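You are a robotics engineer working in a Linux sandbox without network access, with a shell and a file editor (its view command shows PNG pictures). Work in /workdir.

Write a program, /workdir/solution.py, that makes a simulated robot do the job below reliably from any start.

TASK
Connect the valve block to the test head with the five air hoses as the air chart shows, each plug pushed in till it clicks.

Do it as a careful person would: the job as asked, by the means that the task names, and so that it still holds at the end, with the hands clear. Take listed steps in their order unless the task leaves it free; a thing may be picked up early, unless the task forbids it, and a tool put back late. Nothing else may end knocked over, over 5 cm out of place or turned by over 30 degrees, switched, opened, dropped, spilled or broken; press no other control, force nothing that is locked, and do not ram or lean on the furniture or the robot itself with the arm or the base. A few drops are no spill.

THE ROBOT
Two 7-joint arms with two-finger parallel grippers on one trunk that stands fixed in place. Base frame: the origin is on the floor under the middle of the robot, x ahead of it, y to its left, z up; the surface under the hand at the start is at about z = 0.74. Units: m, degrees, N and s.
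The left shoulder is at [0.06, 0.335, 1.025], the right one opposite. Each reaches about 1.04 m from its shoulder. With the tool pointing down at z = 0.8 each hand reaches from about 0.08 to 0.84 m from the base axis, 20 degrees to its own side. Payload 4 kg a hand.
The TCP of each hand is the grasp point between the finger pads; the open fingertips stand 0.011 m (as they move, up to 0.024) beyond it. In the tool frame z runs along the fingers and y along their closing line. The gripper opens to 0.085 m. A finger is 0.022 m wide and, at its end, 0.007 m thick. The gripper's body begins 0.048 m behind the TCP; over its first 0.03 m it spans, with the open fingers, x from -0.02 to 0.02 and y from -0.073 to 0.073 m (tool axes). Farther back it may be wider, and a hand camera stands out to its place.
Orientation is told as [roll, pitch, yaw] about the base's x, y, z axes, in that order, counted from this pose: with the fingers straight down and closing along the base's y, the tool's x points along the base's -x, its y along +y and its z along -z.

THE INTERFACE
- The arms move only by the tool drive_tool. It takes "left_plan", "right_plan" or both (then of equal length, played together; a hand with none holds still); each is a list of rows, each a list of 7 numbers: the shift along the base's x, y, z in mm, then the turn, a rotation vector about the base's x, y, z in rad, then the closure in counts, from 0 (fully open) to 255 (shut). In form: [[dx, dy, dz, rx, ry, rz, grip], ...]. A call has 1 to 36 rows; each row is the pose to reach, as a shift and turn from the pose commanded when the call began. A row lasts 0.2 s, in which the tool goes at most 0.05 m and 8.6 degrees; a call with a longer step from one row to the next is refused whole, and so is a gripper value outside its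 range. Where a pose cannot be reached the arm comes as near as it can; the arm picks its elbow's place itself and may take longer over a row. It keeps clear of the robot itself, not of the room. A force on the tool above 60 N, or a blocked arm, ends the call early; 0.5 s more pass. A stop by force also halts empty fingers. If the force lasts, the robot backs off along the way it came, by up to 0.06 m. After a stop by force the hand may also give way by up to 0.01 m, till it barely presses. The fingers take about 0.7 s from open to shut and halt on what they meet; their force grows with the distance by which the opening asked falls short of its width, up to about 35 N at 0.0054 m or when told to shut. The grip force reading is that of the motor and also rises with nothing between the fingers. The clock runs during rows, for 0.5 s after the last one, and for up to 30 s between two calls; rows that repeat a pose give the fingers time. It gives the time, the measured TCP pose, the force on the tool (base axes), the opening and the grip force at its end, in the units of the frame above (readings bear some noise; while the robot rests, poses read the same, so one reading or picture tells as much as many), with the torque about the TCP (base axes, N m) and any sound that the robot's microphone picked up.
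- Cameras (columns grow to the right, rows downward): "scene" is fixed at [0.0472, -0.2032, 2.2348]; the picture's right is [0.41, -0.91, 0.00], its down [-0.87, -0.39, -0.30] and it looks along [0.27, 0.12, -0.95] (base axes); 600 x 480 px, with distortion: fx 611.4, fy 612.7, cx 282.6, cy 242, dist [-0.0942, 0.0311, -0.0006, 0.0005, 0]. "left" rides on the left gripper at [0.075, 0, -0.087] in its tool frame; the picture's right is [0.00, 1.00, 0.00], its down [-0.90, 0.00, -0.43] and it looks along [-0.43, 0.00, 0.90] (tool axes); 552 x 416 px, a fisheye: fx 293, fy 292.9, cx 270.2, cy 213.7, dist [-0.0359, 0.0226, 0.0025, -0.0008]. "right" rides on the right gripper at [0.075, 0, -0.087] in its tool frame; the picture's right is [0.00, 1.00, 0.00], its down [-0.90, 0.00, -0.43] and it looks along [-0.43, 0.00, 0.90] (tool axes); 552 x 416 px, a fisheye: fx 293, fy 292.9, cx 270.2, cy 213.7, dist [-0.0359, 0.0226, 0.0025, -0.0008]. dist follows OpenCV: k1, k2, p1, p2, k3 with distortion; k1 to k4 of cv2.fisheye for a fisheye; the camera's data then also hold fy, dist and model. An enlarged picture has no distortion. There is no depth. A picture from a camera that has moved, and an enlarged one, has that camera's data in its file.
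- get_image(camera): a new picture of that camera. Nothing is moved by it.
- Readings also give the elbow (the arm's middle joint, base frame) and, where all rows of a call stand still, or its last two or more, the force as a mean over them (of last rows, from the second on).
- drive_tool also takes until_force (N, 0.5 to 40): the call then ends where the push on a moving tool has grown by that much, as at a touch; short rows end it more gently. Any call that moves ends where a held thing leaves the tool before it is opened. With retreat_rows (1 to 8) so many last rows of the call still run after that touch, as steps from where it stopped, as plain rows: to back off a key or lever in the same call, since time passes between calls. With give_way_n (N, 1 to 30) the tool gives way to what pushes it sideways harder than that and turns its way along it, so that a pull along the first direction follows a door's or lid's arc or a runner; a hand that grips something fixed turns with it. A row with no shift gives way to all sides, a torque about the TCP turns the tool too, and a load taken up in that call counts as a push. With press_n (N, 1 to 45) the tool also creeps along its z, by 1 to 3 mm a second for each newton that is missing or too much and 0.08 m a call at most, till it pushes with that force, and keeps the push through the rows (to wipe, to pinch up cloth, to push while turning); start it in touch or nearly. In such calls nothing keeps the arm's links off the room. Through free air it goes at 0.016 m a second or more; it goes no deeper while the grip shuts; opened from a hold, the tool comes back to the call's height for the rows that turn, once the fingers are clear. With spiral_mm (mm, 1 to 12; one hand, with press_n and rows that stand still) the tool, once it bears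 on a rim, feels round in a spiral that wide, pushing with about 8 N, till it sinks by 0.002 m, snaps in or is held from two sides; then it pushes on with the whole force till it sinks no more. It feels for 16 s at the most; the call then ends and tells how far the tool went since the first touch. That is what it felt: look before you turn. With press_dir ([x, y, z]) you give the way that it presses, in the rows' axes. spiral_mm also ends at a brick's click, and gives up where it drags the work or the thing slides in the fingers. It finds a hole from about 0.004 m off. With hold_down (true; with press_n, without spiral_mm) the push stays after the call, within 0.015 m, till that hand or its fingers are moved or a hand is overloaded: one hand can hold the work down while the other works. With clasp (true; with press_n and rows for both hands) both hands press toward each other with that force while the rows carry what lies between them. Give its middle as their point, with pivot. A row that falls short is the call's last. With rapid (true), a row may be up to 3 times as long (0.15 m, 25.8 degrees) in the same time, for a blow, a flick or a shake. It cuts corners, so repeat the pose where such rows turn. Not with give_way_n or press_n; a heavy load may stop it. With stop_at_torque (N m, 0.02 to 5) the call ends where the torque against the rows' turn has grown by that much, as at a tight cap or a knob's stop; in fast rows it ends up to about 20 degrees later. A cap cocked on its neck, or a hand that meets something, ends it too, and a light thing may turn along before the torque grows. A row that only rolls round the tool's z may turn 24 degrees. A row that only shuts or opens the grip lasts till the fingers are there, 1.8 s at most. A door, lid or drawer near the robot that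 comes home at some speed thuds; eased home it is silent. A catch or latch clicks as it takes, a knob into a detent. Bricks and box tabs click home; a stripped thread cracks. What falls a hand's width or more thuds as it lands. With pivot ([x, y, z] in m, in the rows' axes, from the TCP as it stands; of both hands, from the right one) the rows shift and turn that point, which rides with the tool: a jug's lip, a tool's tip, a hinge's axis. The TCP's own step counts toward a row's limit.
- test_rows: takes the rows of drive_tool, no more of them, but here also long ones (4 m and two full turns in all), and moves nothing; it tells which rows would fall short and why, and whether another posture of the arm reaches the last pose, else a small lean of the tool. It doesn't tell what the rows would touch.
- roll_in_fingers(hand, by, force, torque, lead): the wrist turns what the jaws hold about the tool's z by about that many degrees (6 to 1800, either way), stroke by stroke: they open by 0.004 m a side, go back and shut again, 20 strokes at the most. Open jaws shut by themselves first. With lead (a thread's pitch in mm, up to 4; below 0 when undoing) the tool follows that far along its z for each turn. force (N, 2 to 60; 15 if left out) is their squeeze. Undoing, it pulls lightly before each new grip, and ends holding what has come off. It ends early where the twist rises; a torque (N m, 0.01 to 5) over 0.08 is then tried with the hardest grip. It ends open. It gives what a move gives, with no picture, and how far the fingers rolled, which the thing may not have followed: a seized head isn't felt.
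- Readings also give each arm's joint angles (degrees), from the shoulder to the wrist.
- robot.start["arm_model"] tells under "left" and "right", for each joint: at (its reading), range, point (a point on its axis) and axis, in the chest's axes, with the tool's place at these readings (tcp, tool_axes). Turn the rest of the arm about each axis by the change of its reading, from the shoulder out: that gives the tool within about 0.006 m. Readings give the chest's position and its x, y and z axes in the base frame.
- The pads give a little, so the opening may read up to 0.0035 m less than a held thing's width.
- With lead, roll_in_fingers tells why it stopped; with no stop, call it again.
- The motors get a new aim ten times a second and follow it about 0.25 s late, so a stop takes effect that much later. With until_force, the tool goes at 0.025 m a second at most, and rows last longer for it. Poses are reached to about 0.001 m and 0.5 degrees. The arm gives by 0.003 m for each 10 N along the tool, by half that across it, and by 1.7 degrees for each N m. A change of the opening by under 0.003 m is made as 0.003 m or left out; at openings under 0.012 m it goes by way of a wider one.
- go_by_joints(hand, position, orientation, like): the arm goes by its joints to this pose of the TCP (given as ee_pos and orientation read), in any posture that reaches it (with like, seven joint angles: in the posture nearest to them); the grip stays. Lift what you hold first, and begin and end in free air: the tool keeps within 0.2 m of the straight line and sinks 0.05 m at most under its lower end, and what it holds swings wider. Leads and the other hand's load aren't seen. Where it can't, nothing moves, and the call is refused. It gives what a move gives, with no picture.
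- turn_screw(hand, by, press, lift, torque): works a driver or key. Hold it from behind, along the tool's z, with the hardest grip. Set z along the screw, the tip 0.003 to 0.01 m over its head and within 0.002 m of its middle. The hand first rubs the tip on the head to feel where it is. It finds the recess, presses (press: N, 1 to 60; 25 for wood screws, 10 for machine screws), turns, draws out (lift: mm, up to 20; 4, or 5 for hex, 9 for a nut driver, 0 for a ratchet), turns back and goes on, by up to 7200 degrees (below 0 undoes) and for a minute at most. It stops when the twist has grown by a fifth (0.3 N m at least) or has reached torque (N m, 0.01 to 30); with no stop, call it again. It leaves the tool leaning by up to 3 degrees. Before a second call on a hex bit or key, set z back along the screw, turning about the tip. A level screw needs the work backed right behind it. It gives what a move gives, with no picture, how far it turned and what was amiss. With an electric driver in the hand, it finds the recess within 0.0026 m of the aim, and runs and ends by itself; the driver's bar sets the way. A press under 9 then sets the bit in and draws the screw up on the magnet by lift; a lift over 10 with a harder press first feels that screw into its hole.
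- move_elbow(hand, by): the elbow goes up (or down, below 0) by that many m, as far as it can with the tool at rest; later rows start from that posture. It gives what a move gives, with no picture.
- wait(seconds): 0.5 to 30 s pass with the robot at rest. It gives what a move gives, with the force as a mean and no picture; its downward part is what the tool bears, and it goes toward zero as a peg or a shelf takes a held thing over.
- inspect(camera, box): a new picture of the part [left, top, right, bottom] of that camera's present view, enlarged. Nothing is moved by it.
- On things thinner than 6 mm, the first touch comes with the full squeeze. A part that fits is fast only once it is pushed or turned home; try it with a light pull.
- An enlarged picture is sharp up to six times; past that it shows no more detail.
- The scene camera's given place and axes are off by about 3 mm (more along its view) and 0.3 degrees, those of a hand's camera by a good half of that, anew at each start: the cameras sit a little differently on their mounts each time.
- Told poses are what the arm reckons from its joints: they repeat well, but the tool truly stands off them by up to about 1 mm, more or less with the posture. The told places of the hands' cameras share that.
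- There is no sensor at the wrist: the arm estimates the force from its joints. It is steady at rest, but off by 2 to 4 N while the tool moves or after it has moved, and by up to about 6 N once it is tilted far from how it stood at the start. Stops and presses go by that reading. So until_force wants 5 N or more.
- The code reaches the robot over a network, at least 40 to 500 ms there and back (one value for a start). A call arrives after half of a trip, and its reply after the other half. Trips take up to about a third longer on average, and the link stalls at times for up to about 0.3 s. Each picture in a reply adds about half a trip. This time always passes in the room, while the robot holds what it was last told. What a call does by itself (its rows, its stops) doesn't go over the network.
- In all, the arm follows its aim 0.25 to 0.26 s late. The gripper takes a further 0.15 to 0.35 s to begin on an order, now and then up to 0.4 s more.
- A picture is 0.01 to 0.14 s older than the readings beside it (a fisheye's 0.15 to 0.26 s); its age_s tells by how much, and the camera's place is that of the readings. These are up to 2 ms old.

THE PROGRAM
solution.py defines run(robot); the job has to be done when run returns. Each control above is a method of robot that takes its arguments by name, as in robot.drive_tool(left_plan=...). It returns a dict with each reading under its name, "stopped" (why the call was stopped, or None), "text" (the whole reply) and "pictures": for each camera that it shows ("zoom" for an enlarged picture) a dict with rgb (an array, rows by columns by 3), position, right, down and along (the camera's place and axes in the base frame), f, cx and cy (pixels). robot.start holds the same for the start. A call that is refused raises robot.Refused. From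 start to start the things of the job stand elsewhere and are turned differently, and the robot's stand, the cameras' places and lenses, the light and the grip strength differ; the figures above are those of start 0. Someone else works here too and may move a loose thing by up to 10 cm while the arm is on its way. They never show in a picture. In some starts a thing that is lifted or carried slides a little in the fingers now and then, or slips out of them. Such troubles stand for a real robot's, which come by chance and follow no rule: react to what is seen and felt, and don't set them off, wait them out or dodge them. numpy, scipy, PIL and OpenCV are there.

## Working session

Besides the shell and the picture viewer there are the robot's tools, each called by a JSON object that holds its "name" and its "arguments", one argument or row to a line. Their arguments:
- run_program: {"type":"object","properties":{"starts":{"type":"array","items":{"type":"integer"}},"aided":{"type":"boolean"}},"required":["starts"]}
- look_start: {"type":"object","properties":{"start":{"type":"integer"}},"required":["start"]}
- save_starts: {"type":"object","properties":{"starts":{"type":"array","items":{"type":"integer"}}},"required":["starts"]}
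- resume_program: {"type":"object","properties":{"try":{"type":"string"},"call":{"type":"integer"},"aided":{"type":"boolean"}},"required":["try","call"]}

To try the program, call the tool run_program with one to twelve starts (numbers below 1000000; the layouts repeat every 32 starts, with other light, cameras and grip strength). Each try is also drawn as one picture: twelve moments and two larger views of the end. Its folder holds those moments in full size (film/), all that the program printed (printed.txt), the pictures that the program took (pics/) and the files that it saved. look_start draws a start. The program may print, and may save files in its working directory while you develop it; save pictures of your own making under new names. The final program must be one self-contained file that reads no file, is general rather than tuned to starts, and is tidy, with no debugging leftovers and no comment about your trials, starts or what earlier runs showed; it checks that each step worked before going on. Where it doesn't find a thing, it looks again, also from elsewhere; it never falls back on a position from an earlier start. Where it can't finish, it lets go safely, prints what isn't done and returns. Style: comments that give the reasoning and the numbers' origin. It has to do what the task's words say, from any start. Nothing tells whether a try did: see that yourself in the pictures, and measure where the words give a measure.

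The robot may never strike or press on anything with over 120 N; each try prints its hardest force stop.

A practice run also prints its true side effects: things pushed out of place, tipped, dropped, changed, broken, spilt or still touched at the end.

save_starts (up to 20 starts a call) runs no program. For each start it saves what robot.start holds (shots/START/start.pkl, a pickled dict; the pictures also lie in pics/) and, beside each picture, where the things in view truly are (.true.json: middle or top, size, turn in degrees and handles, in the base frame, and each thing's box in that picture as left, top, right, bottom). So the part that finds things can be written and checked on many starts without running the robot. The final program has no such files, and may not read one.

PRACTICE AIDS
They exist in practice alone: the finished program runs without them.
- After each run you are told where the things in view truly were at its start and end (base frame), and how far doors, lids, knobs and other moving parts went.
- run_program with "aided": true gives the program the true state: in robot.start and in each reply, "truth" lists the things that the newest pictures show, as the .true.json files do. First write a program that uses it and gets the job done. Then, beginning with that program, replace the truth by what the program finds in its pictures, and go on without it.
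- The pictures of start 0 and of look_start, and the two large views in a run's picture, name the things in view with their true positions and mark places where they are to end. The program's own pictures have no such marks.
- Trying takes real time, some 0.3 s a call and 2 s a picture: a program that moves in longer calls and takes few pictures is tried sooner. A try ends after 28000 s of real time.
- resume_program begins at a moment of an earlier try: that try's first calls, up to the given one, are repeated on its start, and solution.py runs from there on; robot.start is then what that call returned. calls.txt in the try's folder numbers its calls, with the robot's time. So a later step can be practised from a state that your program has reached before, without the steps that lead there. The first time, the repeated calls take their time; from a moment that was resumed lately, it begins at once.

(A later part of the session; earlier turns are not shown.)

```bash
cd /workdir && cat src/35_plug.py
```

```text
# ======================================================================== a plug from close by

def paint(view, colour):
    """How strongly each pixel has this colour. It mixes linearly, so its edges lie true."""
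    rgb = cv2.GaussianBlur(view.rgb, (0, 0), 1.5) / view.balance
    hue, chroma = hue_and_chroma(rgb, 0.0001)
    strength = chroma * rgb.max(-1)
    if colour == "white":
        # The root lifts the white sleeve's dim sides above their shadow.
        return (10 * np.sqrt(np.maximum(rgb.min(-1) - strength, 0.75 * np.median(rgb)))).astype(np.float32)
    return (strength * ramp(hue_gap(hue, colour), 45, 20)).astype(np.float32)


def plug_points(pose, shape):
    """Points given as (from the tip, leftward, up) on a plug with pose (x, y, z, yaw, pitch)."""
    yaw, pitch = pose[3:]
    axes = np.array([-heading(yaw, pitch), heading(yaw + np.pi / 2), heading(yaw, pitch + np.pi / 2)])
    return pose[:3] + (shape - [GRIP_AT, 0, 0]) @ axes


def sleeve_outline(view, pose, colour):
    """Points of the sleeve (plug frame) on its outline in this picture, and the outward normals."""
    turn = np.linspace(0, 2 * np.pi, 40, endpoint=False)
    shape = np.vstack([np.column_stack([np.full(40, s), r * np.cos(turn), r * np.sin(turn)]) for s, r in
                       ((HEX_END, 0.007), (HEX_END + 0.001, SLEEVE_RADIUS), (SLEEVE_END, SLEEVE_RADIUS),
                        (PLUG_END, TAPER_RADIUS))])
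    pixels = view.project(plug_points(pose, shape))
    ring = cv2.convexHull(pixels.astype(np.float32), returnPoints=False).ravel()
    ring = np.r_[ring, ring[0]]
    run = arc_lengths(pixels[ring])
    at = (np.arange(100) + 0.5) / 100 * run[-1]
    points = np.column_stack([np.interp(at, run, shape[ring, k]) for k in range(3)])
    normals = unit(np.diff(pixels[ring], axis=0))[np.searchsorted(run, at) - 1] @ [[0, -1], [1, 0]]
    normals *= np.sign(np.sum(normals * (view.project(plug_points(pose, points)) - pixels.mean(0))))
    # The colour goes on where the hose leaves the sleeve, and white goes on in the steel hex.
    keep = (points[:, 0] < SLEEVE_END + 0.001) | (abs(points[:, 1]) > HOSE_RADIUS + 0.0003)
    if colour == "white":
        keep &= points[:, 0] > HEX_END + 0.002
    return points[keep], normals[keep]


def fit_plug(views, colour, guess, spread, search):
    """Fits the sleeve's outline to enlarged pictures; the score is the share that lies on edges.

    spread tells how far (x, y, z, yaw, pitch) may be off the guess; search lists rough offsets to try.
    """
    images = [paint(view, colour) for view in views]
    start = np.r_[guess.point, guess.yaw, guess.pitch]
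    scales = [view.focal[0] / np.linalg.norm(guess.point - view.position) for view in views]

    def across(k, pose, outline, steps):
        pixels = views[k].project(plug_points(pose, outline[0]))
        lines = (pixels[:, None] + scales[k] * steps[:, None] * outline[1][:, None]).astype(np.float32)
        return pixels, cv2.remap(images[k], lines[..., 0], lines[..., 1], cv2.INTER_LINEAR, None, cv2.BORDER_REPLICATE)

    outline = sleeve_outline(views[-1], start, colour)
    steps = np.array([-0.003, -0.0015, 0.0015, 0.003])
    pose = max((start + offset for offset in search),
               key=lambda p: (across(-1, p, outline, steps)[1] @ [1, 1, -1, -1]).sum())
    for reach in (0.003, 0.002, 0.001, 0.001):
        steps, edges, total = np.arange(-reach, reach, 0.0001), [], 0
        for k, view in enumerate(views):
            outline = sleeve_outline(view, pose, colour)
            pixels, profiles = across(k, pose, outline, steps)
            fall = -ndimage.gaussian_filter1d(profiles, 2, order=1, mode="nearest")
            # A true edge loses a good part of the sleeve's colour within half a millimetre.
            contrast = np.median(across(k, pose, outline, np.array([-0.003, 0.003]))[1] @ [1, -1])
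            found = fall.max(1) > max(0.02 * contrast, 0.4)
            # The sleeve's facets make edges too: take the outermost of the strong ones.
            strong = (fall > 0.5 * fall.max(1, keepdims=True)) & (fall == ndimage.maximum_filter1d(fall, 5))
            last = np.where(strong, steps, -1).max(1, keepdims=True)
            offsets = np.array([peak_at(line, steps) for line in (fall * (steps > last - 0.00025))[found]]).reshape(-1, 1)
            edges.append((outline[0][found], outline[1][found], pixels[found] + scales[k] * offsets * outline[1][found]))
            total += len(found)

        def misses(p):
            return np.concatenate([np.sum((view.project(plug_points(p, points)) - pixels) * normals, 1) / scale
                                   for view, scale, (points, normals, pixels) in zip(views, scales, edges)])

        # Edge errors of 0.15 mm are usual, but neighbouring points share theirs; stray edges count less.
        pose = optimize.least_squares(lambda p: np.r_[np.arcsinh(misses(p) / 0.0003), (p - start) / spread], pose,
                                      x_scale=spread).x
    return Plug(pose[:3], *pose[3:], score=np.sum(abs(misses(pose)) < 0.0004) / total)


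def grid(*ranges):
    return np.stack(np.meshgrid(*ranges, indexing="ij"), -1).reshape(-1, len(ranges))


def fit_lying_plug(views, colour, guess):
    """A plug on the bench, or on a hose there, up to 12 mm and 15 degrees off the guess."""
    shifts = np.arange(-0.012, 0.0121, 0.002)
    return fit_plug(views, colour, guess, np.array([0.01, 0.01, 0.0003, 0.3, 0.01]),
                    grid(shifts, shifts, [0.0], np.radians([-15, -7.5, 0, 7.5, 15]), [0.0]))


def fit_seated_plug(view, colour, guess):
    """A plug in a port: it may stand out by up to its nipple's length, and has 2 degrees of play."""
    search = np.outer(np.arange(-NIPPLE_END, 0.002, 0.001), [*guess.axis, 0.0, 0.0])
    return fit_plug([view], colour, guess, np.array([0.01, 0.001, 0.0002, 0.04, 0.01]), search)


def fit_held_plug(view, colour, guess):
    """A plug between the pads, seen from behind with its nipple in front of a coupler.

    The sleeve's width tells its distance, and then its length from rear rim to tip tells its tilt,
    to about a degree. The score is the contrast at its flanks or at its tip, whichever is fainter.
    """
    def ring(from_tip, radius, degrees):
        """Points on both sides of the plug at these angles from its top, and the outward directions."""
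        from_tip, radius, turn = (np.tile(v, 2) for v in np.broadcast_arrays(from_tip, radius, np.radians(degrees)))
        outward = np.column_stack([0 * turn, np.sin(turn) * np.repeat([1, -1], len(turn) // 2), np.cos(turn)])
        return radius[:, None] * outward + np.outer(from_tip - GRIP_AT, [1, 0, 0]), outward

    rgb = cv2.GaussianBlur(view.rgb, (0, 0), 1.2) / view.balance
    bench = np.median(rgb[:len(rgb) // 6], (0, 1))
    # In the pads' shade a white sleeve is hardly brighter than the bench.
    sleeve = 0.75 * ramp((rgb / bench).min(-1), 0.9, 1.4) if colour == "white" else colour_maps(rgb, bench)[colour] / 2
    taper = np.array([0, 0, 0, 0, 1, 2, 3]) / 6
    # Each image falls outward: the colour against the bench, the sleeve's dark flanks against the
    # pads, the steel against the brass. The twelve-sided sleeve looks 0.2 mm slimmer than a round one.
    edges = [(sleeve, *ring(PLUG_END - taper * (PLUG_END - SLEEVE_END), TAPER_RADIUS + taper * (SLEEVE_RADIUS - TAPER_RADIUS),
                            [135, 127, 120, 110, 110, 110, 110])),
             (-np.log(rgb.mean(-1) + 10), *ring(np.linspace(0.027, 0.039, 7), SLEEVE_RADIUS - 0.0002, 90)),
             (-brassiness(rgb), *ring(CHAMFER, NIPPLE_RADIUS, np.linspace(5, 75, 7)))]
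    # A pose is counted in these steps: along the plug, aside, away from the camera, yaw and pitch.
    steps = np.zeros((5, 5))
    steps[:3, :3] = 0.0005 * heading(guess.yaw), 0.0005 * heading(guess.yaw + np.pi / 2), 0.002 * unit(guess.point - view.position)
    steps[3:, 3:] = np.diag(np.radians([0.5, 1.5]))

    def poses(offsets):
        return np.r_[guess.point, guess.yaw, guess.pitch] + offsets @ steps

    def contrasts(offsets, reach):
        places, (yaw, pitch) = poses(offsets)[:, None, :3], poses(offsets)[:, 3:].T
        axes = np.transpose([-heading(yaw, pitch), heading(yaw + np.pi / 2, 0 * yaw), heading(yaw, pitch + np.pi / 2)], (2, 0, 1))
        sides = [[view.sample(places + (points + side * outward) @ axes, image.astype(np.float32)) for side in (-reach, reach)]
                 for image, points, outward in edges]
        return np.array([np.tanh((inner - outer) / 0.6).mean(1) for inner, outer in sides])

    def best_of(offsets, reach):
        fits = np.concatenate([contrasts(part, reach).sum(0) for part in np.array_split(offsets, 8)])
        return offsets[(fits - 0.003 * np.sum((offsets / [8, 1, 2, 3, 8]) ** 2, 1)).argmax()]

    best = best_of(grid(np.arange(-20, 21), [-1, 0, 1], np.arange(-6, 5), [0], np.arange(-12, 25)), 0.0006)
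    for size in (0.5, 0.5, 0.25, 0.25, 0.125):
        best = best_of(best + size * grid(*[np.arange(-2, 3)] * 5), 0.0003)
    pose = poses(best)
    return Plug(pose[:3], *pose[3:], score=contrasts(best[None], 0.0003)[1:].min())


def held_colour(view):
    """The colour of the hose that comes out from between the pads on the camera's side."""
    rgb = cv2.GaussianBlur(view.rgb, (0, 0), 1.2) / view.balance
    maps = colour_maps(rgb, np.median(rgb[:len(rgb) // 6], (0, 1)))
    line = view.from_tool(grid(np.linspace(0.0, 0.016, 17), [0.0], [FINGERTIP - HOSE_RADIUS - 0.002]))
    return max(COLOURS, key=lambda colour: view.sample(line[None], maps[colour]).mean())
```

```bash
cd /workdir && cat src/30_map.py
```

```text
# ======================================================================== the hoses on the bench

def colour_maps(rgb, bench):
    """For each hose colour, how surely (0 to 1) each pixel has it, given the bench's colour."""
    rgb = rgb / bench
    hue, chroma = hue_and_chroma(rgb, 0.12)             # hoses 0.5 to 0.8, the bench below 0.1
    # The limits lie about half way between bench and hose, so that blur doesn't widen a hose.
    limits = {"red": 0.42, "yellow": 0.38, "green": 0.28, "blue": 0.35}
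    maps = {name: ramp(chroma, 0.6 * half, 1.4 * half) * ramp(hue_gap(hue, name), 32, 18)
            for name, half in limits.items()}
    maps["white"] = ramp(rgb.min(-1), 1.08, 1.3) * ramp(chroma, 0.3, 0.2)
    return {name: m.astype(np.float32) for name, m in maps.items()}


def bench_colour(rgb, usable, window):
    """The bare bench's colour at each pixel: medians over a window wider than hoses and plugs."""
    typical = np.median(rgb[usable], 0)
    level = np.where(usable, (rgb / typical).mean(-1), 1.0)
    shrink = max(1, window // 15)
    small = np.clip(128 * level[::shrink, ::shrink], 0, 255).astype(np.uint8)
    smooth = cv2.GaussianBlur(cv2.medianBlur(small, 15).astype(np.float32), (0, 0), 1) / 128
    # Shadows must not make the lit bench beside them look white.
    return np.maximum(cv2.resize(smooth, level.shape[::-1]), 0.9)[..., None] * typical


def arc_lengths(curve):
    return np.r_[0, np.cumsum(np.linalg.norm(np.diff(curve, axis=0), axis=1))]


def hanging_height(ahead):
    """How much higher than a lying hose a connected one is, this far ahead of the ports (below 0)."""
    return np.interp(-ahead, [0.04, 0.24], [PORT_HEIGHT - 0.006, 0.0])


class Plug:
    """A plug's place: the point on its axis where it is gripped, and where its tip points."""

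    def __init__(self, point, yaw, pitch=0.0, score=1.0):
        self.point, self.yaw, self.pitch, self.score = np.array(point, float), float(yaw), float(pitch), score
        self.axis = heading(yaw, pitch)

    def at(self, from_tip):
        return self.point + np.multiply.outer(GRIP_AT - np.asarray(from_tip), self.axis)


class Hose:
    """A hose on the map: its curve, and at each end of that the loose plug or None."""

    def __init__(self, colour, curve, plugs):
        self.colour, self.curve, self.plugs = colour, curve, plugs


class BenchMap:
    """The bench from above, put together from the hand cameras' wide pictures."""

    STEP = 0.0015

    def __init__(self, views, rows, bench_z, seated, connected):
        self.z = bench_z + 0.006                        # between a hose's top and a plug's axis
        self.middle = np.mean([row.middle for row in rows.values()], 0)
        self.origin = self.middle[:2] - [0.39, 0.63]
        cells = np.indices((int(0.51 / self.STEP), int(1.26 / self.STEP))).transpose(1, 2, 0)
        self.points = self.place(cells)
        self.maps = {name: np.zeros(cells.shape[:2], np.float32) for name in COLOURS}
        self.clutter = np.zeros(cells.shape[:2], bool)
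        nearest = np.full(cells.shape[:2], np.inf)
        ahead = self.points[..., 0] - self.middle[0]
        # Connected hoses slope down from the ports, so they are mapped on such a slope as well.
        slope = self.points + hanging_height(ahead)[..., None] * UP
        self.hanging = np.zeros(cells.shape[:2], bool)
        for view in views:
            free = self.clear_sight(view, rows, bench_z, seated)
            usable = view.sample(self.points, free) > 0.99
            rgb = view.sample(self.points)
            bench = bench_colour(rgb, usable & (ahead > -0.3), int(0.06 / self.STEP))
            maps = colour_maps(rgb, bench)
            # Wide patches that aren't bench (the chart, the bin) are no hoses.
            odd = (sum(maps.values()) > 0.4) | ((rgb / np.median(bench, (0, 1))).mean(-1) > 1.35)
            disc = cv2.getStructuringElement(cv2.MORPH_ELLIPSE, (21, 21))
            wide = cv2.morphologyEx((odd & usable & (ahead > 0)).astype(np.uint8), cv2.MORPH_OPEN, disc)
            wide = cv2.dilate(wide, disc) > 0
            distance = np.linalg.norm(self.points - view.position, axis=-1)
            better = usable & (distance < nearest)
            nearest[better] = distance[better]
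            self.clutter[better] = wide[better]
            for name in COLOURS:
                self.maps[name][better] = (maps[name] * ~wide)[better]
            raised = colour_maps(view.sample(slope), bench)
            hanging = sum(raised[name] for name in connected) * (view.sample(slope, free) > 0.99) > 0.5
            self.hanging[better] = (hanging & (abs(slope[..., 1] - self.middle[1]) < 0.28) & (abs(ahead + 0.15) < 0.13))[better]
        self.seen = np.isfinite(nearest)

    def place(self, cells):
        flat = self.origin + np.asarray(cells) * self.STEP
        return np.concatenate([flat, np.full_like(flat[..., :1], self.z)], -1)

    def cell(self, points):
        cells = np.rint((np.asarray(points)[..., :2] - self.origin) / self.STEP).astype(int)
        return tuple(np.moveaxis(np.clip(cells, 0, np.array(self.clutter.shape) - 1), -1, 0))

    def clear_sight(self, view, rows, bench_z, seated):
        """The pixels that aren't taken by the open fingers, the fixtures or seated plugs."""
        height, width = view.rgb.shape[:2]
        v, u = np.indices((height, width))
        free = (np.hypot(u - view.centre[0], v - view.centre[1]) < 280) & (v > 1) & (u > 1) & (u < width - 2)
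        aside, below = abs(u - view.centre[0]), v - view.centre[1]
        free &= (below < 24) | ((aside < 72) & (below < 125)) | (aside > 145 + 1.3 * (below - 24))
        free = free.astype(np.uint8)
        low, high = PORT_HEIGHT - COUPLER_RADIUS, PORT_HEIGHT + COUPLER_RADIUS
        for hand, row in rows.items():
            boxes = [(0.0, near, far, half, 0.0, top) for near, far, half, top in row.boxes]
            boxes += [((2 - port) * PORT_PITCH, -0.036 if (hand, port) in seated else 0.0, COUPLER_LENGTH,
                       COUPLER_RADIUS, low, high) for port in range(5)]
            for aside, near, far, half, foot, top in boxes:
                corners = [row.middle + a * row.inward + b * row.leftward + (bench_z + c - row.middle[2]) * UP
                           for a in (near - 0.002, far) for b in aside + np.linspace(-half, half, 7)
                           for c in (foot, top)]
                cv2.fillConvexPoly(free, cv2.convexHull(np.rint(view.project(corners)).astype(np.int32)), 0)
        return free.astype(np.float32)

    def others(self, colour):
        return np.max([m for name, m in self.maps.items() if name != colour], 0)

    def plug_candidates(self, colour):
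        """Places where this colour has a sleeve's shape: a wide end on a thin line."""
        own = self.maps[colour]
        others = np.max([m for name, m in self.maps.items() if name not in (colour, "white")], 0)
        # A sleeve fills more of a 14 mm square than a hose does; try only the fullest places.
        mass = cv2.blur(own, (9, 9))
        cells = np.argwhere((mass > 0.4) & (mass > 0.8 * ndimage.maximum_filter(mass, 13)))
        cells = cells[np.argsort(-mass[tuple(cells.T)])[:1500]]
        points, yaws = self.place(cells), np.radians(np.arange(0, 360, 7.5))

        def mean(image, start, end, inner, outer, sides=(-1, 1)):
            along, across = np.meshgrid(GRIP_AT - np.arange(start, end, 0.003), np.outer(sides, [inner, outer]))
            shifts = np.multiply.outer(np.exp(1j * yaws), (along + 1j * across).ravel())
            return image[self.cell(points[:, None, None, :2] + np.stack([shifts.real, shifts.imag], -1))].mean(-1)

        score = (np.minimum(*[mean(own, HEX_END + 0.002, SLEEVE_END, 0.004, 0.006, [side]) for side in (-1, 1)])
                 - 0.6 * mean(own, HEX_END, PLUG_END, 0.011, 0.014)
                 - 0.6 * mean(own, PLUG_END + 0.002, PLUG_END + 0.016, 0.0055, 0.008)
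                 + 0.4 * mean(np.maximum(own, 0.5 * others), PLUG_END, PLUG_END + 0.025, 0.0, 0.001) - 0.4)
        # Ahead of the sleeve the colour ends; but steel may shine white.
        if colour == "white":
            score -= 0.5 * mean(own, 0.0, NIPPLE_END, 0.0045, 0.007) + 0.3 * mean(own, -0.012, -0.002, 0.0, 0.002)
        else:
            score -= 0.5 * mean(own, 0.007, HEX_END - 0.002, 0.002, 0.006)
        plugs = []
        for i in np.argsort(-score.max(1, initial=-1)):
            if score[i].max() < 0.15 or len(plugs) == 5:
                break
            if all(np.linalg.norm((points[i] - plug.point)[:2]) > 0.018 for plug in plugs):
                plugs.append(Plug(points[i] + 0.002 * UP, yaws[score[i].argmax()], score=score[i].max()))
        return plugs

    def trace(self, colour, port=None):
        """The hose of this colour with those of its loose plugs that show; None if it isn't seen.

        It is the cheapest path over its own colour from plug to plug. Other hoses and unseen
        cells may hide it, so they cost less than bare bench. If one end sits in a port, the curve
        ends there.
        """
        own = self.maps[colour]
        support = np.maximum(cv2.GaussianBlur(own, (0, 0), 1.0), 0.3 * np.maximum(self.others(colour), ~self.seen))
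        cost = 1 / (0.02 + support[::2, ::2] ** 2)
        index = np.arange(cost.size).reshape(cost.shape)
        pairs = [(index[:, 1:], index[:, :-1], 1.0), (index[1:], index[:-1], 1.0),
                 (index[1:, 1:], index[:-1, :-1], 1.414), (index[1:, :-1], index[:-1, 1:], 1.414)]
        a, b = (np.concatenate([pair[k].ravel() for pair in pairs]) for k in (0, 1))
        length = np.concatenate([np.full(pair[0].size, pair[2]) for pair in pairs])
        graph = sparse.csr_matrix((length * (cost.flat[a] + cost.flat[b]) / 2, (a, b)), (cost.size,) * 2)

        def node(point):
            return index[tuple(c // 2 for c in self.cell(point))]

        def curve_to(end, before):
            nodes = [end]
            while before[nodes[-1]] >= 0:
                nodes.append(before[nodes[-1]])
            curve = self.place(2 * np.column_stack(np.unravel_index(nodes[::-1], cost.shape)))
            return np.vstack([curve[:1], ndimage.gaussian_filter1d(curve, 2, axis=0, mode="nearest")[1:-1], curve[-1:]])

        def leaves(plug, curve):
            return ramp(-unit(curve[min(8, len(curve) - 1)] - curve[0]) @ plug.axis, 0.0, 0.7)

        def far_ends(costs):
            """Some places on the colour, the farthest that it leads to first."""
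            reached = np.flatnonzero((costs < 700) & (own[::2, ::2].ravel() > 0.6))
            return reached[np.argsort(-costs[reached])][::max(1, len(reached) // 12)]

        def paths_from(start):
            return csgraph.dijkstra(graph, False, start, True, limit=1500)

        plugs = self.plug_candidates(colour)
        starts = [(node(plug.at(PLUG_END)), plug, plugs[k + 1:]) for k, plug in enumerate(plugs)]
        if port is not None:
            # Seen from the robot's side, the raised hose behind a seated plug lies over this cell.
            starts = [(node(port - [0.02, 0, 0]), None, plugs)]
        elif not plugs or plugs[0].score < 0.6:
            parts, _ = ndimage.label(own[::2, ::2] > 0.6, np.ones((3, 3)))
            if parts.any():
                inside = np.flatnonzero(parts == 1 + np.bincount(parts.ravel())[1:].argmax())[0]
                starts.append((far_ends(paths_from(inside)[0])[0], None, []))
        best, best_score = None, 0.0
        for start, plug, partners in starts:
            costs, before = paths_from(start)
            for end, other in [(node(p.at(PLUG_END)), p) for p in partners] + [(e, None) for e in far_ends(costs)]:
                curve = curve_to(end, before)
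                if len(curve) < 15:
                    continue
                excess = abs(arc_lengths(curve)[-1] - HOSE_LENGTH)
                gaps = np.mean(support[self.cell(curve)] < 0.2) * len(curve) * 2 * self.STEP
                score = 0.5 - (10 if port is None else 4) * gaps + (plug.score * leaves(plug, curve) if plug else 0)
                if other is None:
                    score -= excess
                else:
                    score += other.score * leaves(other, curve[::-1]) - 10 * max(excess - (0.025 if plug else 0.06), 0)
                if score > best_score:
                    best, best_score = Hose(colour, curve, [plug, other]), score
        return best if best is None or port is None else Hose(colour, best.curve[::-1], best.plugs[::-1])

    def lies_under(self, lower, upper):
        """Whether the first hose's colour gives way to the second's where their curves meet."""
        def with_plugs(hose):
            return np.vstack([hose.curve] + [p.at(np.arange(HEX_END, PLUG_END, 0.003)) for p in hose.plugs if p])

        a, b = with_plugs(lower), with_plugs(upper)
        gaps = np.linalg.norm(a[:, None, :2] - b[:, :2], axis=-1)
        if gaps.min() > 0.0035:
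            return False
        hidden = 1 - self.maps[lower.colour][self.cell(a[gaps.min(1) < 0.008])]
        whole = 1 - self.maps[upper.colour][self.cell(b[gaps.min(0) < 0.008])]
        return hidden.sum() > whole.sum() + 0.5
```

```bash
cd /workdir && cat src/40_plan.py; cat dev/exp_fault.py
```

```text
# ======================================================================== where the hands may grip

GRIP_OPENING = 0.024                            # 4 mm to spare on each side of a sleeve
HOSE_OPENING = 0.017
MOST_LEAN = np.radians(13)                      # with more, the upper pad misses a sleeve's middle
PAD_HALF, FINGER_THICKNESS = 0.011, 0.007
# The nearly shut gripper in slices: height above the fingertips, reach toward the plug's tip,
# reach toward the hose (where the camera stands out), half width.
SLICES = [(0.0, 0.011, 0.011, 0.019), (0.03, 0.011, 0.011, 0.021), (0.041, 0.02, 0.02, 0.033),
          (0.051, 0.02, 0.02, 0.043), (0.072, 0.02, 0.02, 0.06), (0.093, 0.02, 0.02, 0.066),
          (0.099, -0.055, 0.098, 0.023), (0.112, 0.038, 0.038, 0.04), (0.16, 0.047, 0.1, 0.05), (0.22, 0.05, 0.05, 0.05)]
GRIPPER = np.array([[a, b, height] for height, ahead, behind, half in SLICES
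                    for a in (ahead, -behind) for b in (-half, 0.0, half)])
# The bench that is free for laying plugs down, from the middle between the two rows of ports.
FRONT_EDGE, FRONT_LIMIT, SIDE_LIMIT = -0.31, -0.285, 0.56


def placed(shape, points, yaws):
    """A shape given as (ahead, leftward[, up]), set at each of the points with each one's yaw."""
    flat = np.multiply.outer(np.exp(1j * np.asarray(yaws)), shape[:, 0] + 1j * shape[:, 1])
    up = shape[:, 2] if shape.shape[1] > 2 else 0.0
    return np.asarray(points)[..., None, :] + np.stack([flat.real, flat.imag, 0 * flat.real + up], -1)


def fixture_gap(rows, seated, points):
    """Distance of points from the fixtures, their couplers and the seated plugs."""
    gap = np.inf
    for hand, row in rows.items():
        local = row.local(points)
        boxes = [(near, far, 0.0, half, -PORT_HEIGHT, top - PORT_HEIGHT) for near, far, half, top in row.boxes]
        boxes += [(0.0, COUPLER_LENGTH, 0.0, 2 * PORT_PITCH + COUPLER_RADIUS, -COUPLER_RADIUS, COUPLER_RADIUS)]
        boxes += [(-0.045, 0.0, (2 - port) * PORT_PITCH, SLEEVE_RADIUS, -SLEEVE_RADIUS, SLEEVE_RADIUS)
                  for side, port in seated if side == hand]
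        for near, far, aside, half, low, high in boxes:
            outside = np.maximum([near, aside - half, low] - local, local - [far, aside + half, high])
            gap = np.minimum(gap, np.linalg.norm(np.maximum(outside, 0), axis=-1))
    return gap


def wrist_room(hand, points, yaws, lean):
    """How far the wrist stays outside the elbow's limit with the fingertips at these points."""
    up = placed(np.array([[0.0, -np.sin(lean), np.cos(lean)]]), np.zeros(3), yaws)[..., 0, :]
    return np.linalg.norm(points + (FINGERTIP + WRIST) * up - SHOULDER * [1, SIDE[hand], 1], axis=-1) - NEAREST


def outward(hand, yaws):
    """Degrees by which that wrist must turn outward to get to these yaws; it has -20 to 284."""
    return np.degrees(SIDE[hand] * Arms.wrist_yaw(hand, yaws))


def least_lean(hand, point, yaw):
    """The roll about a plug's axis that lets the hand reach it close to its shoulder; None if none does."""
    leans = sorted(np.linspace(-MOST_LEAN, MOST_LEAN, 27), key=abs)
    return next((lean for lean in leans if wrist_room(hand, point, yaw, lean) > 0), None)


def way_in(view, plug, colours, rows, seated):
    """How the fingers get to a plug that is seen from straight above, among hoses of these colours.

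    None if they can come down open; else the nearest offset at which they pass when shut.
    """
    rgb = cv2.GaussianBlur(view.rgb, (0, 0), 1.5) / view.balance
    maps = colour_maps(rgb, np.median(rgb, (0, 1)))
    hoses = sum((maps[colour] for colour in colours), np.zeros(rgb.shape[:2], np.float32))

    def blocked(offsets, half_width):
        shape = grid(np.linspace(-PAD_HALF - 0.002, PAD_HALF + 0.002, 9), np.linspace(-half_width, half_width, 13))
        points = placed(shape, plug.point + offsets, np.full(len(offsets), plug.yaw))
        ahead = points[..., :1] - rows["left"].middle[0]
        return (view.sample(points + hanging_height(ahead) * UP, hoses) > 0.5).mean(-1)

    if blocked(np.zeros((1, 3)), GRIP_OPENING / 2 + FINGER_THICKNESS)[0] < 0.02:
        return None
    offsets = grid(*[np.arange(-0.033, 0.034, 0.003)] * 2, [0.0])
    gaps = fixture_gap(rows, seated, placed(GRIPPER, plug.point + offsets + 0.01 * UP, np.full(len(offsets), plug.yaw)))
    costs = np.linalg.norm(offsets, axis=-1) + blocked(offsets, FINGER_THICKNESS + 0.003) + (gaps.min(-1) < 0.003)
    return offsets[costs.argmin()]


def hanging_curve(first, second):
    """About where a hose lies once it joins these two ports: a Bezier loop of its length."""
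    t = np.linspace(0, 1, 150)[:, None]
    a, b = (port - [PLUG_END - NIPPLE_END, 0, 0] for port in (first, second))

    def loop(depth):
        return a + (b - a) * t * t * (3 - 2 * t) - 3 * t * (1 - t) * [depth, 0, 0]

    return loop(min(np.arange(0.05, 0.35, 0.005), key=lambda d: abs(arc_lengths(loop(d))[-1] - HOSE_LENGTH)))


# ======================================================================== how a hose follows a hand

# A hose with its plugs is taken as a springy chain that rubs on the bench; places are x + iy.
# Its stiffness (m^2) and friction (per m, and where it touches another hose), in units of a plug's
# friction, are fitted to pictures of moved hoses.
LINKS, STIFFNESS, HOSE_FRICTION, CROSSING_FRICTION = 14, 0.03, 6.0, 0.4
RAISED = 0.15                                   # this much on each side of a lifting hand rubs less
GUIDED = 10.0                                   # among connected hoses it slides along, but hardly sideways
MOST_BEND = np.radians(40)                      # from link to link; a much sharper bend leaves a kink
LOW_LIFT, HIGH_LIFT = 0.025, 0.065              # over loose hoses, and over connected ones
END = {"left": 0, "right": -1}


def flat(points):
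    return np.asarray(points)[..., 0] + 1j * np.asarray(points)[..., 1]


def settle(chains, friction, fenced, held=(), places=None):
    """Where the chains come to rest when their held nodes go to these places.

    It is the least sum of bending energy and friction work, found by reweighted least squares.
    """
    lengths, aims = abs(np.diff(chains)), chains.copy()
    aims[:, held] = places
    ways = np.exp(1j * np.angle(np.gradient(chains, axis=-1)))[..., None]
    sideways = np.where(fenced, GUIDED, 1.0)[..., None]

    def effort(slides):
        return (slides / ways).real + 1j * sideways * (slides / ways).imag

    state = np.column_stack([chains[:, 0].real, chains[:, 0].imag, np.unwrap(np.angle(np.diff(chains)))])
    bends = np.diff(np.eye(LINKS + 2)[2:], axis=0)
    spring, behind = STIFFNESS / lengths.mean() * bends.T @ bends, np.tri(LINKS + 1, LINKS, -1)
    for creep in (0.01, 0.004, 0.002, 0.001, 0.0005, None):
        links = lengths * np.exp(1j * state[:, 2:])
        nodes = flat(state)[:, None] + links @ behind.T
        if creep is None:
            return nodes
        slides = effort((nodes - aims)[..., None])
        weights = friction[:, None] / np.maximum(abs(slides), creep)
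        weights[:, held] = 1e5
        slopes = effort(np.concatenate([np.broadcast_to([1, 1j], (*nodes.shape, 2)), 1j * links[:, None] * behind], -1))
        weighted = (slopes.conj() * weights).transpose(0, 2, 1)
        pull = (weighted @ slides).real + (state @ spring)[..., None]
        state = state - np.linalg.solve((weighted @ slopes).real + spring, pull)[..., 0]


def sharpest(chains):
    return abs(np.diff(np.unwrap(np.angle(np.diff(chains))))).max(-1)


def beside(chains, points):
    """For each chain and point: the signed distance (NaN beyond the ends), and the nearest node."""
    nearest = abs(points[:, None] - chains[:, None]).argmin(-1)
    way = np.take_along_axis(np.gradient(chains, axis=-1), nearest, -1)
    local = (points - np.take_along_axis(chains, nearest, -1)) / way * abs(way)
    beyond = ((nearest == 0) & (local.real < -0.03)) | ((nearest == LINKS) & (local.real > 0.03))
    return np.where(beyond, np.nan, local.imag), nearest


# ======================================================================== what to do next

Grip = namedtuple("Grip", "cost hand point yaw lean opening")
Shift = namedtuple("Shift", "gain colour grip move turn lift outcome")


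def lacking(room, doubt):
    """How likely (0 to 1) there is no room, when it is known to within this doubt."""
    return ramp(room, doubt, -0.5 * doubt)


class Layout:
    """One survey of the bench, what is in the way there, and what would clear it.

    A connected hose hangs as a loop that fences in what lies under it, so plugs that are hard to
    get at are best moved before that. The measure is 'trouble': about 1 for each plug that can't
    be taken at its turn, in the best order of connecting.
    """

    def __init__(self, bench, rows, chart, seated):
        self.bench, self.rows, self.seated = bench, rows, seated
        self.floor = bench.z - 0.006
        self.loops, self.hoses, self.plugs, self.chains, self.unseen, self.connected = {}, {}, {}, {}, [], []
        for colour, ports in chart.items():
            places = {hand: rows[hand].ports[ports[hand]] for hand in HANDS}
            self.loops[colour] = hanging_curve(*places.values())
            fixed = {hand: place for hand, place in places.items() if (hand, ports[hand]) in seated}
            if len(fixed) == 2:
                self.connected.append(colour)
            elif hose := bench.trace(colour, *fixed.values()):
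                self.add(hose, fixed)
            else:
                self.unseen.append(colour)
        self.loose = list(self.hoses)
        self.rooms = {colour: self.distances(bench.maps[colour] > 0.5) for colour in self.loose}
        self.hanging_room = self.distances(bench.hanging | (sum(bench.maps[c] for c in self.unseen) > 0.5))
        self.free = {colour: np.min([self.hanging_room, *(self.rooms[c] for c in self.loose if c != colour)], 0)
                     for colour in self.loose}
        self.clutter_room = self.distances(bench.clutter)
        self.fence = np.maximum.accumulate(bench.hanging, 0)        # all between the loops and the ports
        self.under = {(a, b): a != b and bench.lies_under(self.hoses[a], self.hoses[b])
                      for a in self.loose for b in self.loose}
        self.orders = np.array(list(permutations(range(len(self.loose)))))
        self.costs = np.zeros((len(self.loose),) * 2)
        for k, colour in enumerate(self.loose):
            self.costs[k], self.costs[:, k] = (c[0] for c in self.costs_of(colour, self.chains[colour][None], 0.0))

    def add(self, hose, fixed):
        """Notes a traced hose, whose seated end (if any) is its last, from its left end to its right."""
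        if "left" in fixed or (not fixed and hose.curve[-1, 1] > hose.curve[0, 1]):
            hose = Hose(hose.colour, hose.curve[::-1], hose.plugs[::-1])
        plugs = {hand: hose.plugs[END[hand]] for hand in HANDS if hand not in fixed}
        ends = {hand: flat(place) - (GRIP_AT - NIPPLE_END) for hand, place in fixed.items()}
        hidden = max(HOSE_LENGTH - arc_lengths(hose.curve)[-1], 0) / max(list(plugs.values()).count(None), 1)
        for hand, plug in plugs.items():
            # A hidden plug lies straight on from where its hose is last seen.
            curve = hose.curve[::int(SIDE[hand])]
            ends[hand] = flat(plug.point if plug else curve[0] + (hidden + PLUG_END - GRIP_AT) * unit(curve[0] - curve[10]))
        line = np.r_[ends["left"], flat(hose.curve), ends["right"]]
        run = np.r_[0, np.cumsum(abs(np.diff(line)))]
        self.chains[hose.colour] = np.interp(np.linspace(0, run[-1], LINKS + 1), run, line)
        self.hoses[hose.colour], self.plugs[hose.colour] = hose, plugs

    # ---- room for the hands ----

    def distances(self, taken):
        """Each cell's distance from those that are taken, or from the map's far edge."""
        return ndimage.distance_transform_edt(np.pad(~taken[:-1], ((0, 1), (0, 0)))) * self.bench.STEP

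    def on_bench(self, places):
        return np.stack([np.real(places), np.imag(places), np.full(np.shape(places), self.floor)], -1)

    def fenced(self, places):
        return self.fence[self.bench.cell(self.on_bench(places))]

    def finger_room(self, distances, places, yaws, opening=GRIP_OPENING):
        """Least distance (by that map) from where the fingers come down and close, less a millimetre."""
        inner = SLEEVE_RADIUS if opening == GRIP_OPENING else HOSE_RADIUS
        across = np.linspace(inner + 0.002, opening / 2 + FINGER_THICKNESS, 4)
        shape = grid(np.linspace(-PAD_HALF, PAD_HALF, 5), np.r_[-across, across])
        distances = distances[self.bench.cell(placed(shape, self.on_bench(places), yaws))]
        # Below zero it counts how much of the footprint is taken, to tell bad from worse.
        return distances.min(-1) - 0.001 - 0.01 * np.mean(distances == 0, -1)

    def body_room(self, places, yaws):
        """Least distance, less 4 mm, of the gripper from fixtures and other bulky things."""
        points = self.on_bench(places)
        gap = fixture_gap(self.rows, self.seated, placed(GRIPPER, points, yaws)).min(-1)
        behind = self.bench.middle[0] + 0.02 - points[..., 0]       # chart and bin stand behind the ports
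        return np.minimum(np.minimum(gap, behind), self.clutter_room[self.bench.cell(points)] - 0.05) - 0.004

    def loop_gap(self, colour, places):
        """How far places lie outside the loop that this hose makes once connected; below 0 inside."""
        loop = flat(self.loops[colour][::4])
        nearest = loop[abs(places[..., None] - loop).argmin(-1)]
        return np.copysign(abs(places - nearest), ((places - nearest) / (nearest - loop.mean())).real)

    def plug_rooms(self, colour, hand, chains):
        """For that plug with its hose lying as these chains: its places and yaws, the room that the
        fixtures and the arm's limits leave, that from the loops, and that from each loose hose."""
        end, plug = END[hand], self.plugs[colour][hand]
        places, now = chains[:, end], self.chains[colour]
        yaws = np.angle(places - chains[:, end + int(SIDE[hand])])
        if plug:
            yaws += plug.yaw - np.angle(now[end] - now[end + int(SIDE[hand])])
        points = self.on_bench(places)
        rooms = [self.body_room(places, yaws), places.real - self.bench.middle[0] - FRONT_EDGE,
                 np.maximum(*(wrist_room(hand, points, yaws, lean) for lean in (-MOST_LEAN, MOST_LEAN))),
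                 0.001 * (110 - abs(outward(hand, yaws) - 90))]
        if plug is None:
            rooms.append(abs(places - now[end]) - 0.04)
        if len(self.plugs[colour]) == 2:                            # both hands work at once
            rooms.append((chains[:, 0] - chains[:, -1]).imag - 0.27)
        others = {other: self.finger_room(distances, places, yaws) for other, distances in self.rooms.items() if other != colour}
        return places, yaws, np.min(rooms, 0), self.finger_room(self.hanging_room, places, yaws), others
< truncated lines 268-276 >
...lat(self.bench.middle)
        nearest = -offsets.real[abs(offsets.imag) < 0.24].max(initial=-1.0)
        return np.interp(nearest, [0.04, 0.15] if self.seated else [0.005, 0.02], [0.03, 0.085])

    # ---- the order of connecting ----

    def costs_of(self, colour, chains, travel):
        """With this hose lying as each of the chains (after a hand's travel): the trouble if it is
        connected before each loose hose, and if after it. Its own place holds what no order helps."""
        k = self.loose.index(colour)
        before, after = np.zeros((2, len(chains), len(self.loose)))
        others = [(j, other) for j, other in enumerate(self.loose) if j != k]
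        # A hose is mapped to 1 mm; five of six forecasts for a moved one hold to within this doubt.
        doubt = 0.007 + 0.08 * travel if np.any(travel) else 0.001
        for hand in self.plugs[colour]:
            places, yaws, own, loops, rooms = self.plug_rooms(colour, hand, chains)
            # The further a plug lies toward a fixture, inside the loops or over the bench's edge,
            # the more moves it takes to get it out.
            offset = places - flat(self.bench.middle)
            depth = np.max([np.clip(np.minimum(offset.real + 0.07, 0.29 - abs(offset.imag)), 0, 0.1),
                            self.fenced(places) * (offset.real - FRONT_LIMIT), FRONT_EDGE - offset.real], 0)
            before[:, k] += lacking(np.minimum(own, loops), doubt) * (1 + 4 * depth)
            for other in self.connected:
                before[:, k] += 0.15 * lacking(self.loop_gap(other, places), doubt)
            for j, other in others:
                before[:, j] += 0.8 * lacking(rooms[other], doubt)
                # Loops hang within 15 mm of their forecast, and the fingers need 15 more.
                after[:, j] += 0.7 * lacking(self.loop_gap(other, places) - 0.025, doubt + 0.015)
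        after[:, k] = before[:, k]
        # Points 5 mm apart along the hose and its plugs, with its radius there.
        shares = np.linspace(-0.75, LINKS + 0.75, 125)
        link = np.clip(shares.astype(int), 0, LINKS - 1)
        line = chains[:, link] + (shares - link) * np.diff(chains)[:, link]
        radius = np.where(abs(shares - LINKS / 2) > LINKS / 2 - 0.3, SLEEVE_RADIUS, HOSE_RADIUS)
        for j, other in others:
            # A hose that is drawn from under another one takes that along; all else equal, far ones go first.
            nearer = self.chains[other].real.mean() - chains.real.mean(-1)
            before[:, j] += 0.4 * self.under[colour, other] + 0.3 * np.maximum(nearer, 0)
            after[:, j] += 0.4 * self.under[other, colour] + 0.3 * np.maximum(-nearer, 0)
            for hand in self.plugs[other]:
                place, yaw, _, _, rooms = self.plug_rooms(other, hand, self.chains[other][None])
                before[:, j] += 0.7 * lacking(self.loop_gap(colour, place) - 0.025, 0.016)
                local = (line - place) * np.exp(-1j * yaw)
                room = np.maximum(abs(local.real) - PAD_HALF, abs(local.imag) - GRIP_OPENING / 2 - FINGER_THICKNESS)
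                room = (room - radius).min(-1) - 0.001 if np.any(travel) else rooms[colour]
                after[:, j] += 0.8 * lacking(room, doubt)
        return before, after

    def troubles(self, costs):
        """The trouble of each order, given the costs of each hose going before each other one."""
        turn = np.argsort(self.orders)
        return np.einsum("...ab,oab->...o", costs, turn[:, :, None] <= turn[:, None])

    def next_hose(self, setbacks):
        """The hose that is best connected now; None if none can be taken."""
        troubles = self.troubles(self.costs)
        ready = [(troubles[self.orders[:, 0] == k].min() + 0.15 * setbacks[colour] + len(self.plugs[colour]), colour)
                 for k, colour in enumerate(self.loose) if self.can_take(colour)]
        return min(ready)[1] if ready else None

    # ---- moving a hose aside ----

    def grips(self, colour, tried):
        """The best place to grip each link of this hose. Earlier grips ('tried') count against it."""
        chain, curve = self.chains[colour], flat(self.hoses[colour].curve)
        options = [(flat(plug.point), plug.yaw, GRIP_OPENING) for plug in self.plugs[colour].values() if plug]
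        # Behind a seated plug the hose is still so high in the air that the map misplaces it.
        seats = [chain[END[hand]] for hand in HANDS if hand not in self.plugs[colour]]
        options += [(curve[i], np.angle(curve[i + 4] - curve[i - 4]), HOSE_OPENING) for i in range(6, len(curve) - 6, 2)
                    if all(abs(curve[i] - seat) > 0.14 for seat in seats) and curve[i].real > self.bench.middle[0] + FRONT_EDGE]
        best = {}
        for place, along, opening in options:
            link, point = int(abs(chain[1:] + chain[:-1] - 2 * place).argmin()), self.on_bench(place)
            hand = HANDS[2 * link >= LINKS]
            room = self.finger_room(self.free[colour], place, along, opening)
            # Fingers that stand on a neighbour still reach a plug, but not a thin hose.
            cost = (0.15 * ramp(room, 0.004, 0.0) + (60 if opening == GRIP_OPENING else 300) * max(-room, 0)
                    + 0.6 * (self.finger_room(self.hanging_room, place, along, opening) < 0)
                    + 0.5 * (self.bench.maps[colour][self.bench.cell(point)] < 0.5)
                    + sum(0.3 if abs(place - other) < 0.02 else 0.1 for other in tried))
            for yaw in sorted((along, along + np.pi), key=lambda y: abs(outward(hand, y) - 90)):
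                lean = least_lean(hand, point, yaw)
                if lean is None or (lean and opening == HOSE_OPENING) or abs(outward(hand, yaw) - 132) > 152:
                    continue
                if self.body_room(place, yaw) > 0 and (link not in best or cost < best[link].cost):
                    best[link] = Grip(cost, hand, point, yaw, lean, opening)
        return best

    def swept(self, colour, chains, place):
        """The area (m^2) through which this hose, lifted at that place, would push other hoses."""
        now, area = self.chains[colour], np.zeros(len(chains))
        for other in self.loose:
            if other != colour and not self.under[other, colour]:   # it rides over those below it
                (start,), (nearest,) = beside(now[None], self.chains[other])
                pushed = -beside(chains, self.chains[other])[0] * np.sign(start) + 2 * HOSE_RADIUS
                low = 1.0 if self.under[colour, other] else ramp(abs(now[nearest] - place), 0.03, RAISED)
                area += np.nansum(np.maximum(pushed, 0) * low, -1) * HOSE_LENGTH / LINKS
        return area

    def forecast(self, colour, link, place, moves, turns, caught):
        """How the hose lies when it is held by that link at each step of these moves, and once let go there."""
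        now, held = self.chains[colour], [link, link + 1]
        friction = np.r_[1.0, np.full(LINKS - 1, HOSE_FRICTION * HOSE_LENGTH / LINKS), 1.0]
        friction += CROSSING_FRICTION * (self.free[colour][self.bench.cell(self.on_bench(now))] < 0.009)
        for hand in set(HANDS) - set(self.plugs[colour]):
            friction[[END[hand], END[hand] + int(SIDE[hand])]] = 1000.0
        lifted = friction * np.clip(abs(now - place) / RAISED, 0.05, 1.0) ** 2
        trailing = np.where(np.arange(LINKS + 1) <= link, "left" in caught, "right" in caught)
        chains, outcomes = [np.tile(now, (moves.shape[1], 1))], []
        for move, turn in zip(moves, turns):
            places = (place + move)[:, None] + np.outer(np.exp(1j * turn), now[held] - place)
            chains.append(settle(chains[-1], lifted, trailing & self.fenced(chains[-1]), held, places))
            outcomes.append(settle(chains[-1], friction, trailing & self.fenced(chains[-1])))
        return np.array(chains[1:]), np.array(outcomes)

    def bumps(self, colour, place, outcomes):
        """The risk from a dragged plug, which shoves what it runs into or is turned aside by it."""
        now, risk = self.chains[colour], np.zeros(outcomes.shape[:2])
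        for end in (END[hand] for hand in self.plugs[colour]):
            if abs(now[end] - place) > 0.05:
                path = np.concatenate([np.full((1, risk.shape[1]), now[end]), outcomes[..., end]])
                tips = self.on_bench(path - np.diff(path, axis=0, prepend=path[:1]) / 2)
                for other in self.rooms.keys() - {colour}:
                    near = self.rooms[other][self.bench.cell(tips)] < 0.01
                    risk += (0.1 if self.under[other, colour] else 0.25) * np.maximum.accumulate(near[1:] & ~near[:-1])
                risk += 0.25 * np.maximum.accumulate(fixture_gap(self.rows, self.seated, tips[1:] + 0.005 * UP) < 0.015)
        return risk

    def shifts(self, colour, link, grip, caution):
        """Tries straight moves from this grip in steps of 2 cm, and returns the best as a Shift."""
        now, curve, hand, place = self.chains[colour], self.hoses[colour].curve, grip.hand, flat(grip.point)
        bearings = np.radians([0, 15, 30, 55, 90, 125, 150, 165])
        # A plug that hangs over the edge has to be swung right round in one go, or it slides back.
        overboard = now.real.min() < self.bench.middle[0] + FRONT_EDGE
        rates = np.radians([-12, -8, 8, 12] if overboard else [-4, 0, 4])
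        bearings, rates = grid(grip.yaw + np.r_[bearings, bearings + np.pi], rates).T
        steps = np.arange(1, 12)[:, None]
        moves, turns = 0.02 * steps * np.exp(1j * bearings), steps * rates
        caught = [side for side in self.plugs[colour] if self.fenced(now[END[side]]) and abs(now[END[side]] - place) > 0.01]
        held, outcomes = self.forecast(colour, link, place, moves, turns, caught)

        points = self.on_bench(place + moves)
        allowed = ((self.body_room(place + moves, grip.yaw + turns) > -0.001)
                   & (wrist_room(hand, points, grip.yaw + turns, grip.lean) > -0.002)
                   & (abs(outward(hand, grip.yaw) + SIDE[hand] * np.degrees(turns) - 132) < 152)
                   & (SIDE[hand] * (points - self.bench.middle)[..., 1] > -0.2))
        # Fingers that cross a connected hose drag it along and pull its plug out, unless they pass above it.
        clearance = np.clip(self.hanging_room[self.bench.cell(grip.point)] - 0.003, 0.012, 0.022)
        high = np.logical_or.accumulate(self.hanging_room[self.bench.cell(points)] < clearance)
        if caught:
            # A plug among the loops comes out only the way it went in: drawn back by its hose.
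            behind = {"left": now[max(link - 2, 0)], "right": now[min(link + 3, LINKS)]}
            allowed &= np.any([np.cos(bearings - np.angle(place - behind[side])) > 0.75 for side in caught], 0)
        elif np.any((abs(flat(curve) - place) < RAISED) & (self.bench.maps[colour][self.bench.cell(curve)] < 0.3)):
            allowed &= ~high                            # it would lift the hose that covers it
        for side in HANDS:
            end, links = END[side], link if side == "left" else link - LINKS
            if side in caught:
                # Once it comes free it springs straight, which must not fling it over the edge.
                sprung = held[..., link] - links * (held[..., link + 1] - held[..., link]) - flat(self.bench.middle)
                allowed &= (sprung.real > -0.24) | (outcomes[..., end].real - self.bench.middle[0] > -0.16)
            elif side not in self.plugs[colour]:
                allowed &= abs(place + moves - now[end]) < max(abs(links) * HOSE_LENGTH / LINKS - 0.04, abs(place - now[end]))
        allowed &= sharpest(held) < max(MOST_BEND, sharpest(now) + 0.1)
        offsets, start = outcomes - flat(self.bench.middle), now - flat(self.bench.middle)
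        allowed &= np.all((offsets.real > np.minimum(FRONT_LIMIT, start.real - 0.005))
                          & (abs(offsets.imag) < np.maximum(SIDE_LIMIT, abs(start.imag) + 0.005)), -1)
        allowed = np.logical_and.accumulate(allowed)
        if not allowed.any():
            return None
        risks = (0.6 * abs(moves) + 0.15 * high + self.bumps(colour, place, outcomes))[allowed]
        moves, turns, high, outcomes = moves[allowed], turns[allowed], high[allowed], outcomes[allowed]
        risks += 150 * self.swept(colour, outcomes, place)
        k, costs = self.loose.index(colour), np.tile(self.costs, (len(moves), 1, 1))
        costs[:, k], costs[:, :, k] = self.costs_of(colour, outcomes, abs(moves))
        gains = self.troubles(self.costs).min() - self.troubles(costs).min(-1) - grip.cost - caution * risks
        best = gains.argmax()
        return Shift(gains[best], colour, grip, self.on_bench(moves[best]) * [1, 1, 0], turns[best],
                     HIGH_LIFT if high[best] else LOW_LIFT, outcomes[best])

    def best_shift(self, tried, caution=1.0):
        """The Shift that lessens the trouble most for its risk; None if nothing can be moved."""
        # Only hoses that have a part in the best order's trouble are worth moving.
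        turn = np.argsort(self.orders[self.troubles(self.costs).argmin()])
        costs = self.costs * (turn[:, None] <= turn)
        parts = np.maximum(costs.max(0), costs.max(1))
        shifts = [self.shifts(colour, link, grip, caution) for colour, part in zip(self.loose, parts) if part > 0.25
                  for link, grip in self.grips(colour, tried[colour]).items()]
        return max(filter(None, shifts), key=lambda shift: shift.gain, default=None)

_rng=np.random.default_rng()
Job.MAX_ROUNDS=40
PLAN={'drop':{(int(_rng.integers(1,5)),'left'),(int(_rng.integers(2,5)),'right')},'pull':['proud','gone']}
_mh=Job.measure_hold
def measure_hold(self,colour,hand,hold):
    done=5-len(dict(self.missing()))
    if (done,hand) in PLAN['drop']:
        PLAN['drop'].discard((done,hand)); note('FAULT drop',colour,hand)
        self.arms.set_grip({hand:counts(0.03)}); self.arms.call('wait',seconds=1); self.arms.set_grip({hand:SHUT})
    return _mh(self,colour,hand,hold)
_cs=Job.check_seats
def check_seats(self):
    while PLAN['pull']:
        kind=PLAN['pull'].pop(); colour=COLOURS[_rng.integers(5)]; hand='left' if kind=='proud' else 'right'
        if _rng.random()<0.5: hand='right' if hand=='left' else 'left'
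        note('FAULT',kind,colour,hand); row=self.rows[hand]; a=self.arms
        pose=Pose(self.port(colour,hand)-(GRIP_AT-NIPPLE_END)*row.inward+0.0175*UP,row.yaw)
        self.approach({hand:pose.at_height(self.height(hand,self.TRAVEL))})
        try:
            self.take(colour,{hand:pose},GRIP_OPENING)
            a.move({hand:[a.pose(hand).moved(-0.02*row.inward)]},step=0.004)
            if kind=='proud': a.move({hand:[pose.moved(-0.005*row.inward)]},step=0.004,until_force=8)
        except Setback as e: note('fault failed',e)
        self.let_go([hand])
    _cs(self)
Job.measure_hold=measure_hold; Job.check_seats=check_seats
```

```bash
cd /workdir && sed -n 262,280p src/40_plan.py; grep -n "turned(\|outcome\b" src/*.py dev/*.py | cut -c1-160; python -m pyflakes --version; python -m flake8 --version; wc -l src/*.py; awk 'length>125' src/*.py | wc -l
```

```text
        if plug is None:
            rooms.append(abs(places - now[end]) - 0.04)
        if len(self.plugs[colour]) == 2:                            # both hands work at once
            rooms.append((chains[:, 0] - chains[:, -1]).imag - 0.27)
        others = {other: self.finger_room(distances, places, yaws) for other, distances in self.rooms.items() if other != colour}
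        return places, yaws, np.min(rooms, 0), self.finger_room(self.hanging_room, places, yaws), others

    def can_take(self, colour, among_loops=False):
        """Whether this hose's loose plugs can be gripped as they lie: cleanly, or by parting the loops."""
        rooms = [self.plug_rooms(colour, hand, self.chains[colour][None])[2:] for hand in self.plugs[colour]]
        return all(min([own, *others.values()]) > 0 and (among_loops or loops > 0) for own, loops, others in rooms)

    def headroom(self, colour):
        """How high this hose's plugs can be lifted where they lie: less if it runs under couplers or seated plugs."""
        offsets = self.chains[colour] - flat(self.bench.middle)
        nearest = -offsets.real[abs(offsets.imag) < 0.24].max(initial=-1.0)
        return np.interp(nearest, [0.04, 0.15] if self.seated else [0.005, 0.02], [0.03, 0.085])

    # ---- the order of connecting ----
src/40_plan.py:156:Shift = namedtuple("Shift", "gain colour grip move turn lift outcome")
src/50_arms.py:30:    def turned(self, angles, pivot):
dev/exp_hold.py:13:            q=p.turned(np.array([0,pitch,0]),centre)
dev/rec.py:50:            pts=np.array([px(layout.on_bench(z)) for z in shift.outcome]); cv2.polylines(im,[pts],False,PAL[shift.colour],1)
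dev/rec.py:54:        _pk.dump((layout.chains,shift and (shift.colour,flat(shift.grip.point),flat(shift.move),shift.turn,shift.grip.opening,shift.outcome)),open
   146 src/10_core.py
    81 src/20_ports.py
    99 src/25_chart.py
   235 src/30_map.py
   159 src/35_plug.py
   464 src/40_plan.py
   165 src/50_arms.py
   507 src/60_job.py
  1856 total
12
python3.13: No module named pyflakes
python3.13: No module named flake8
```

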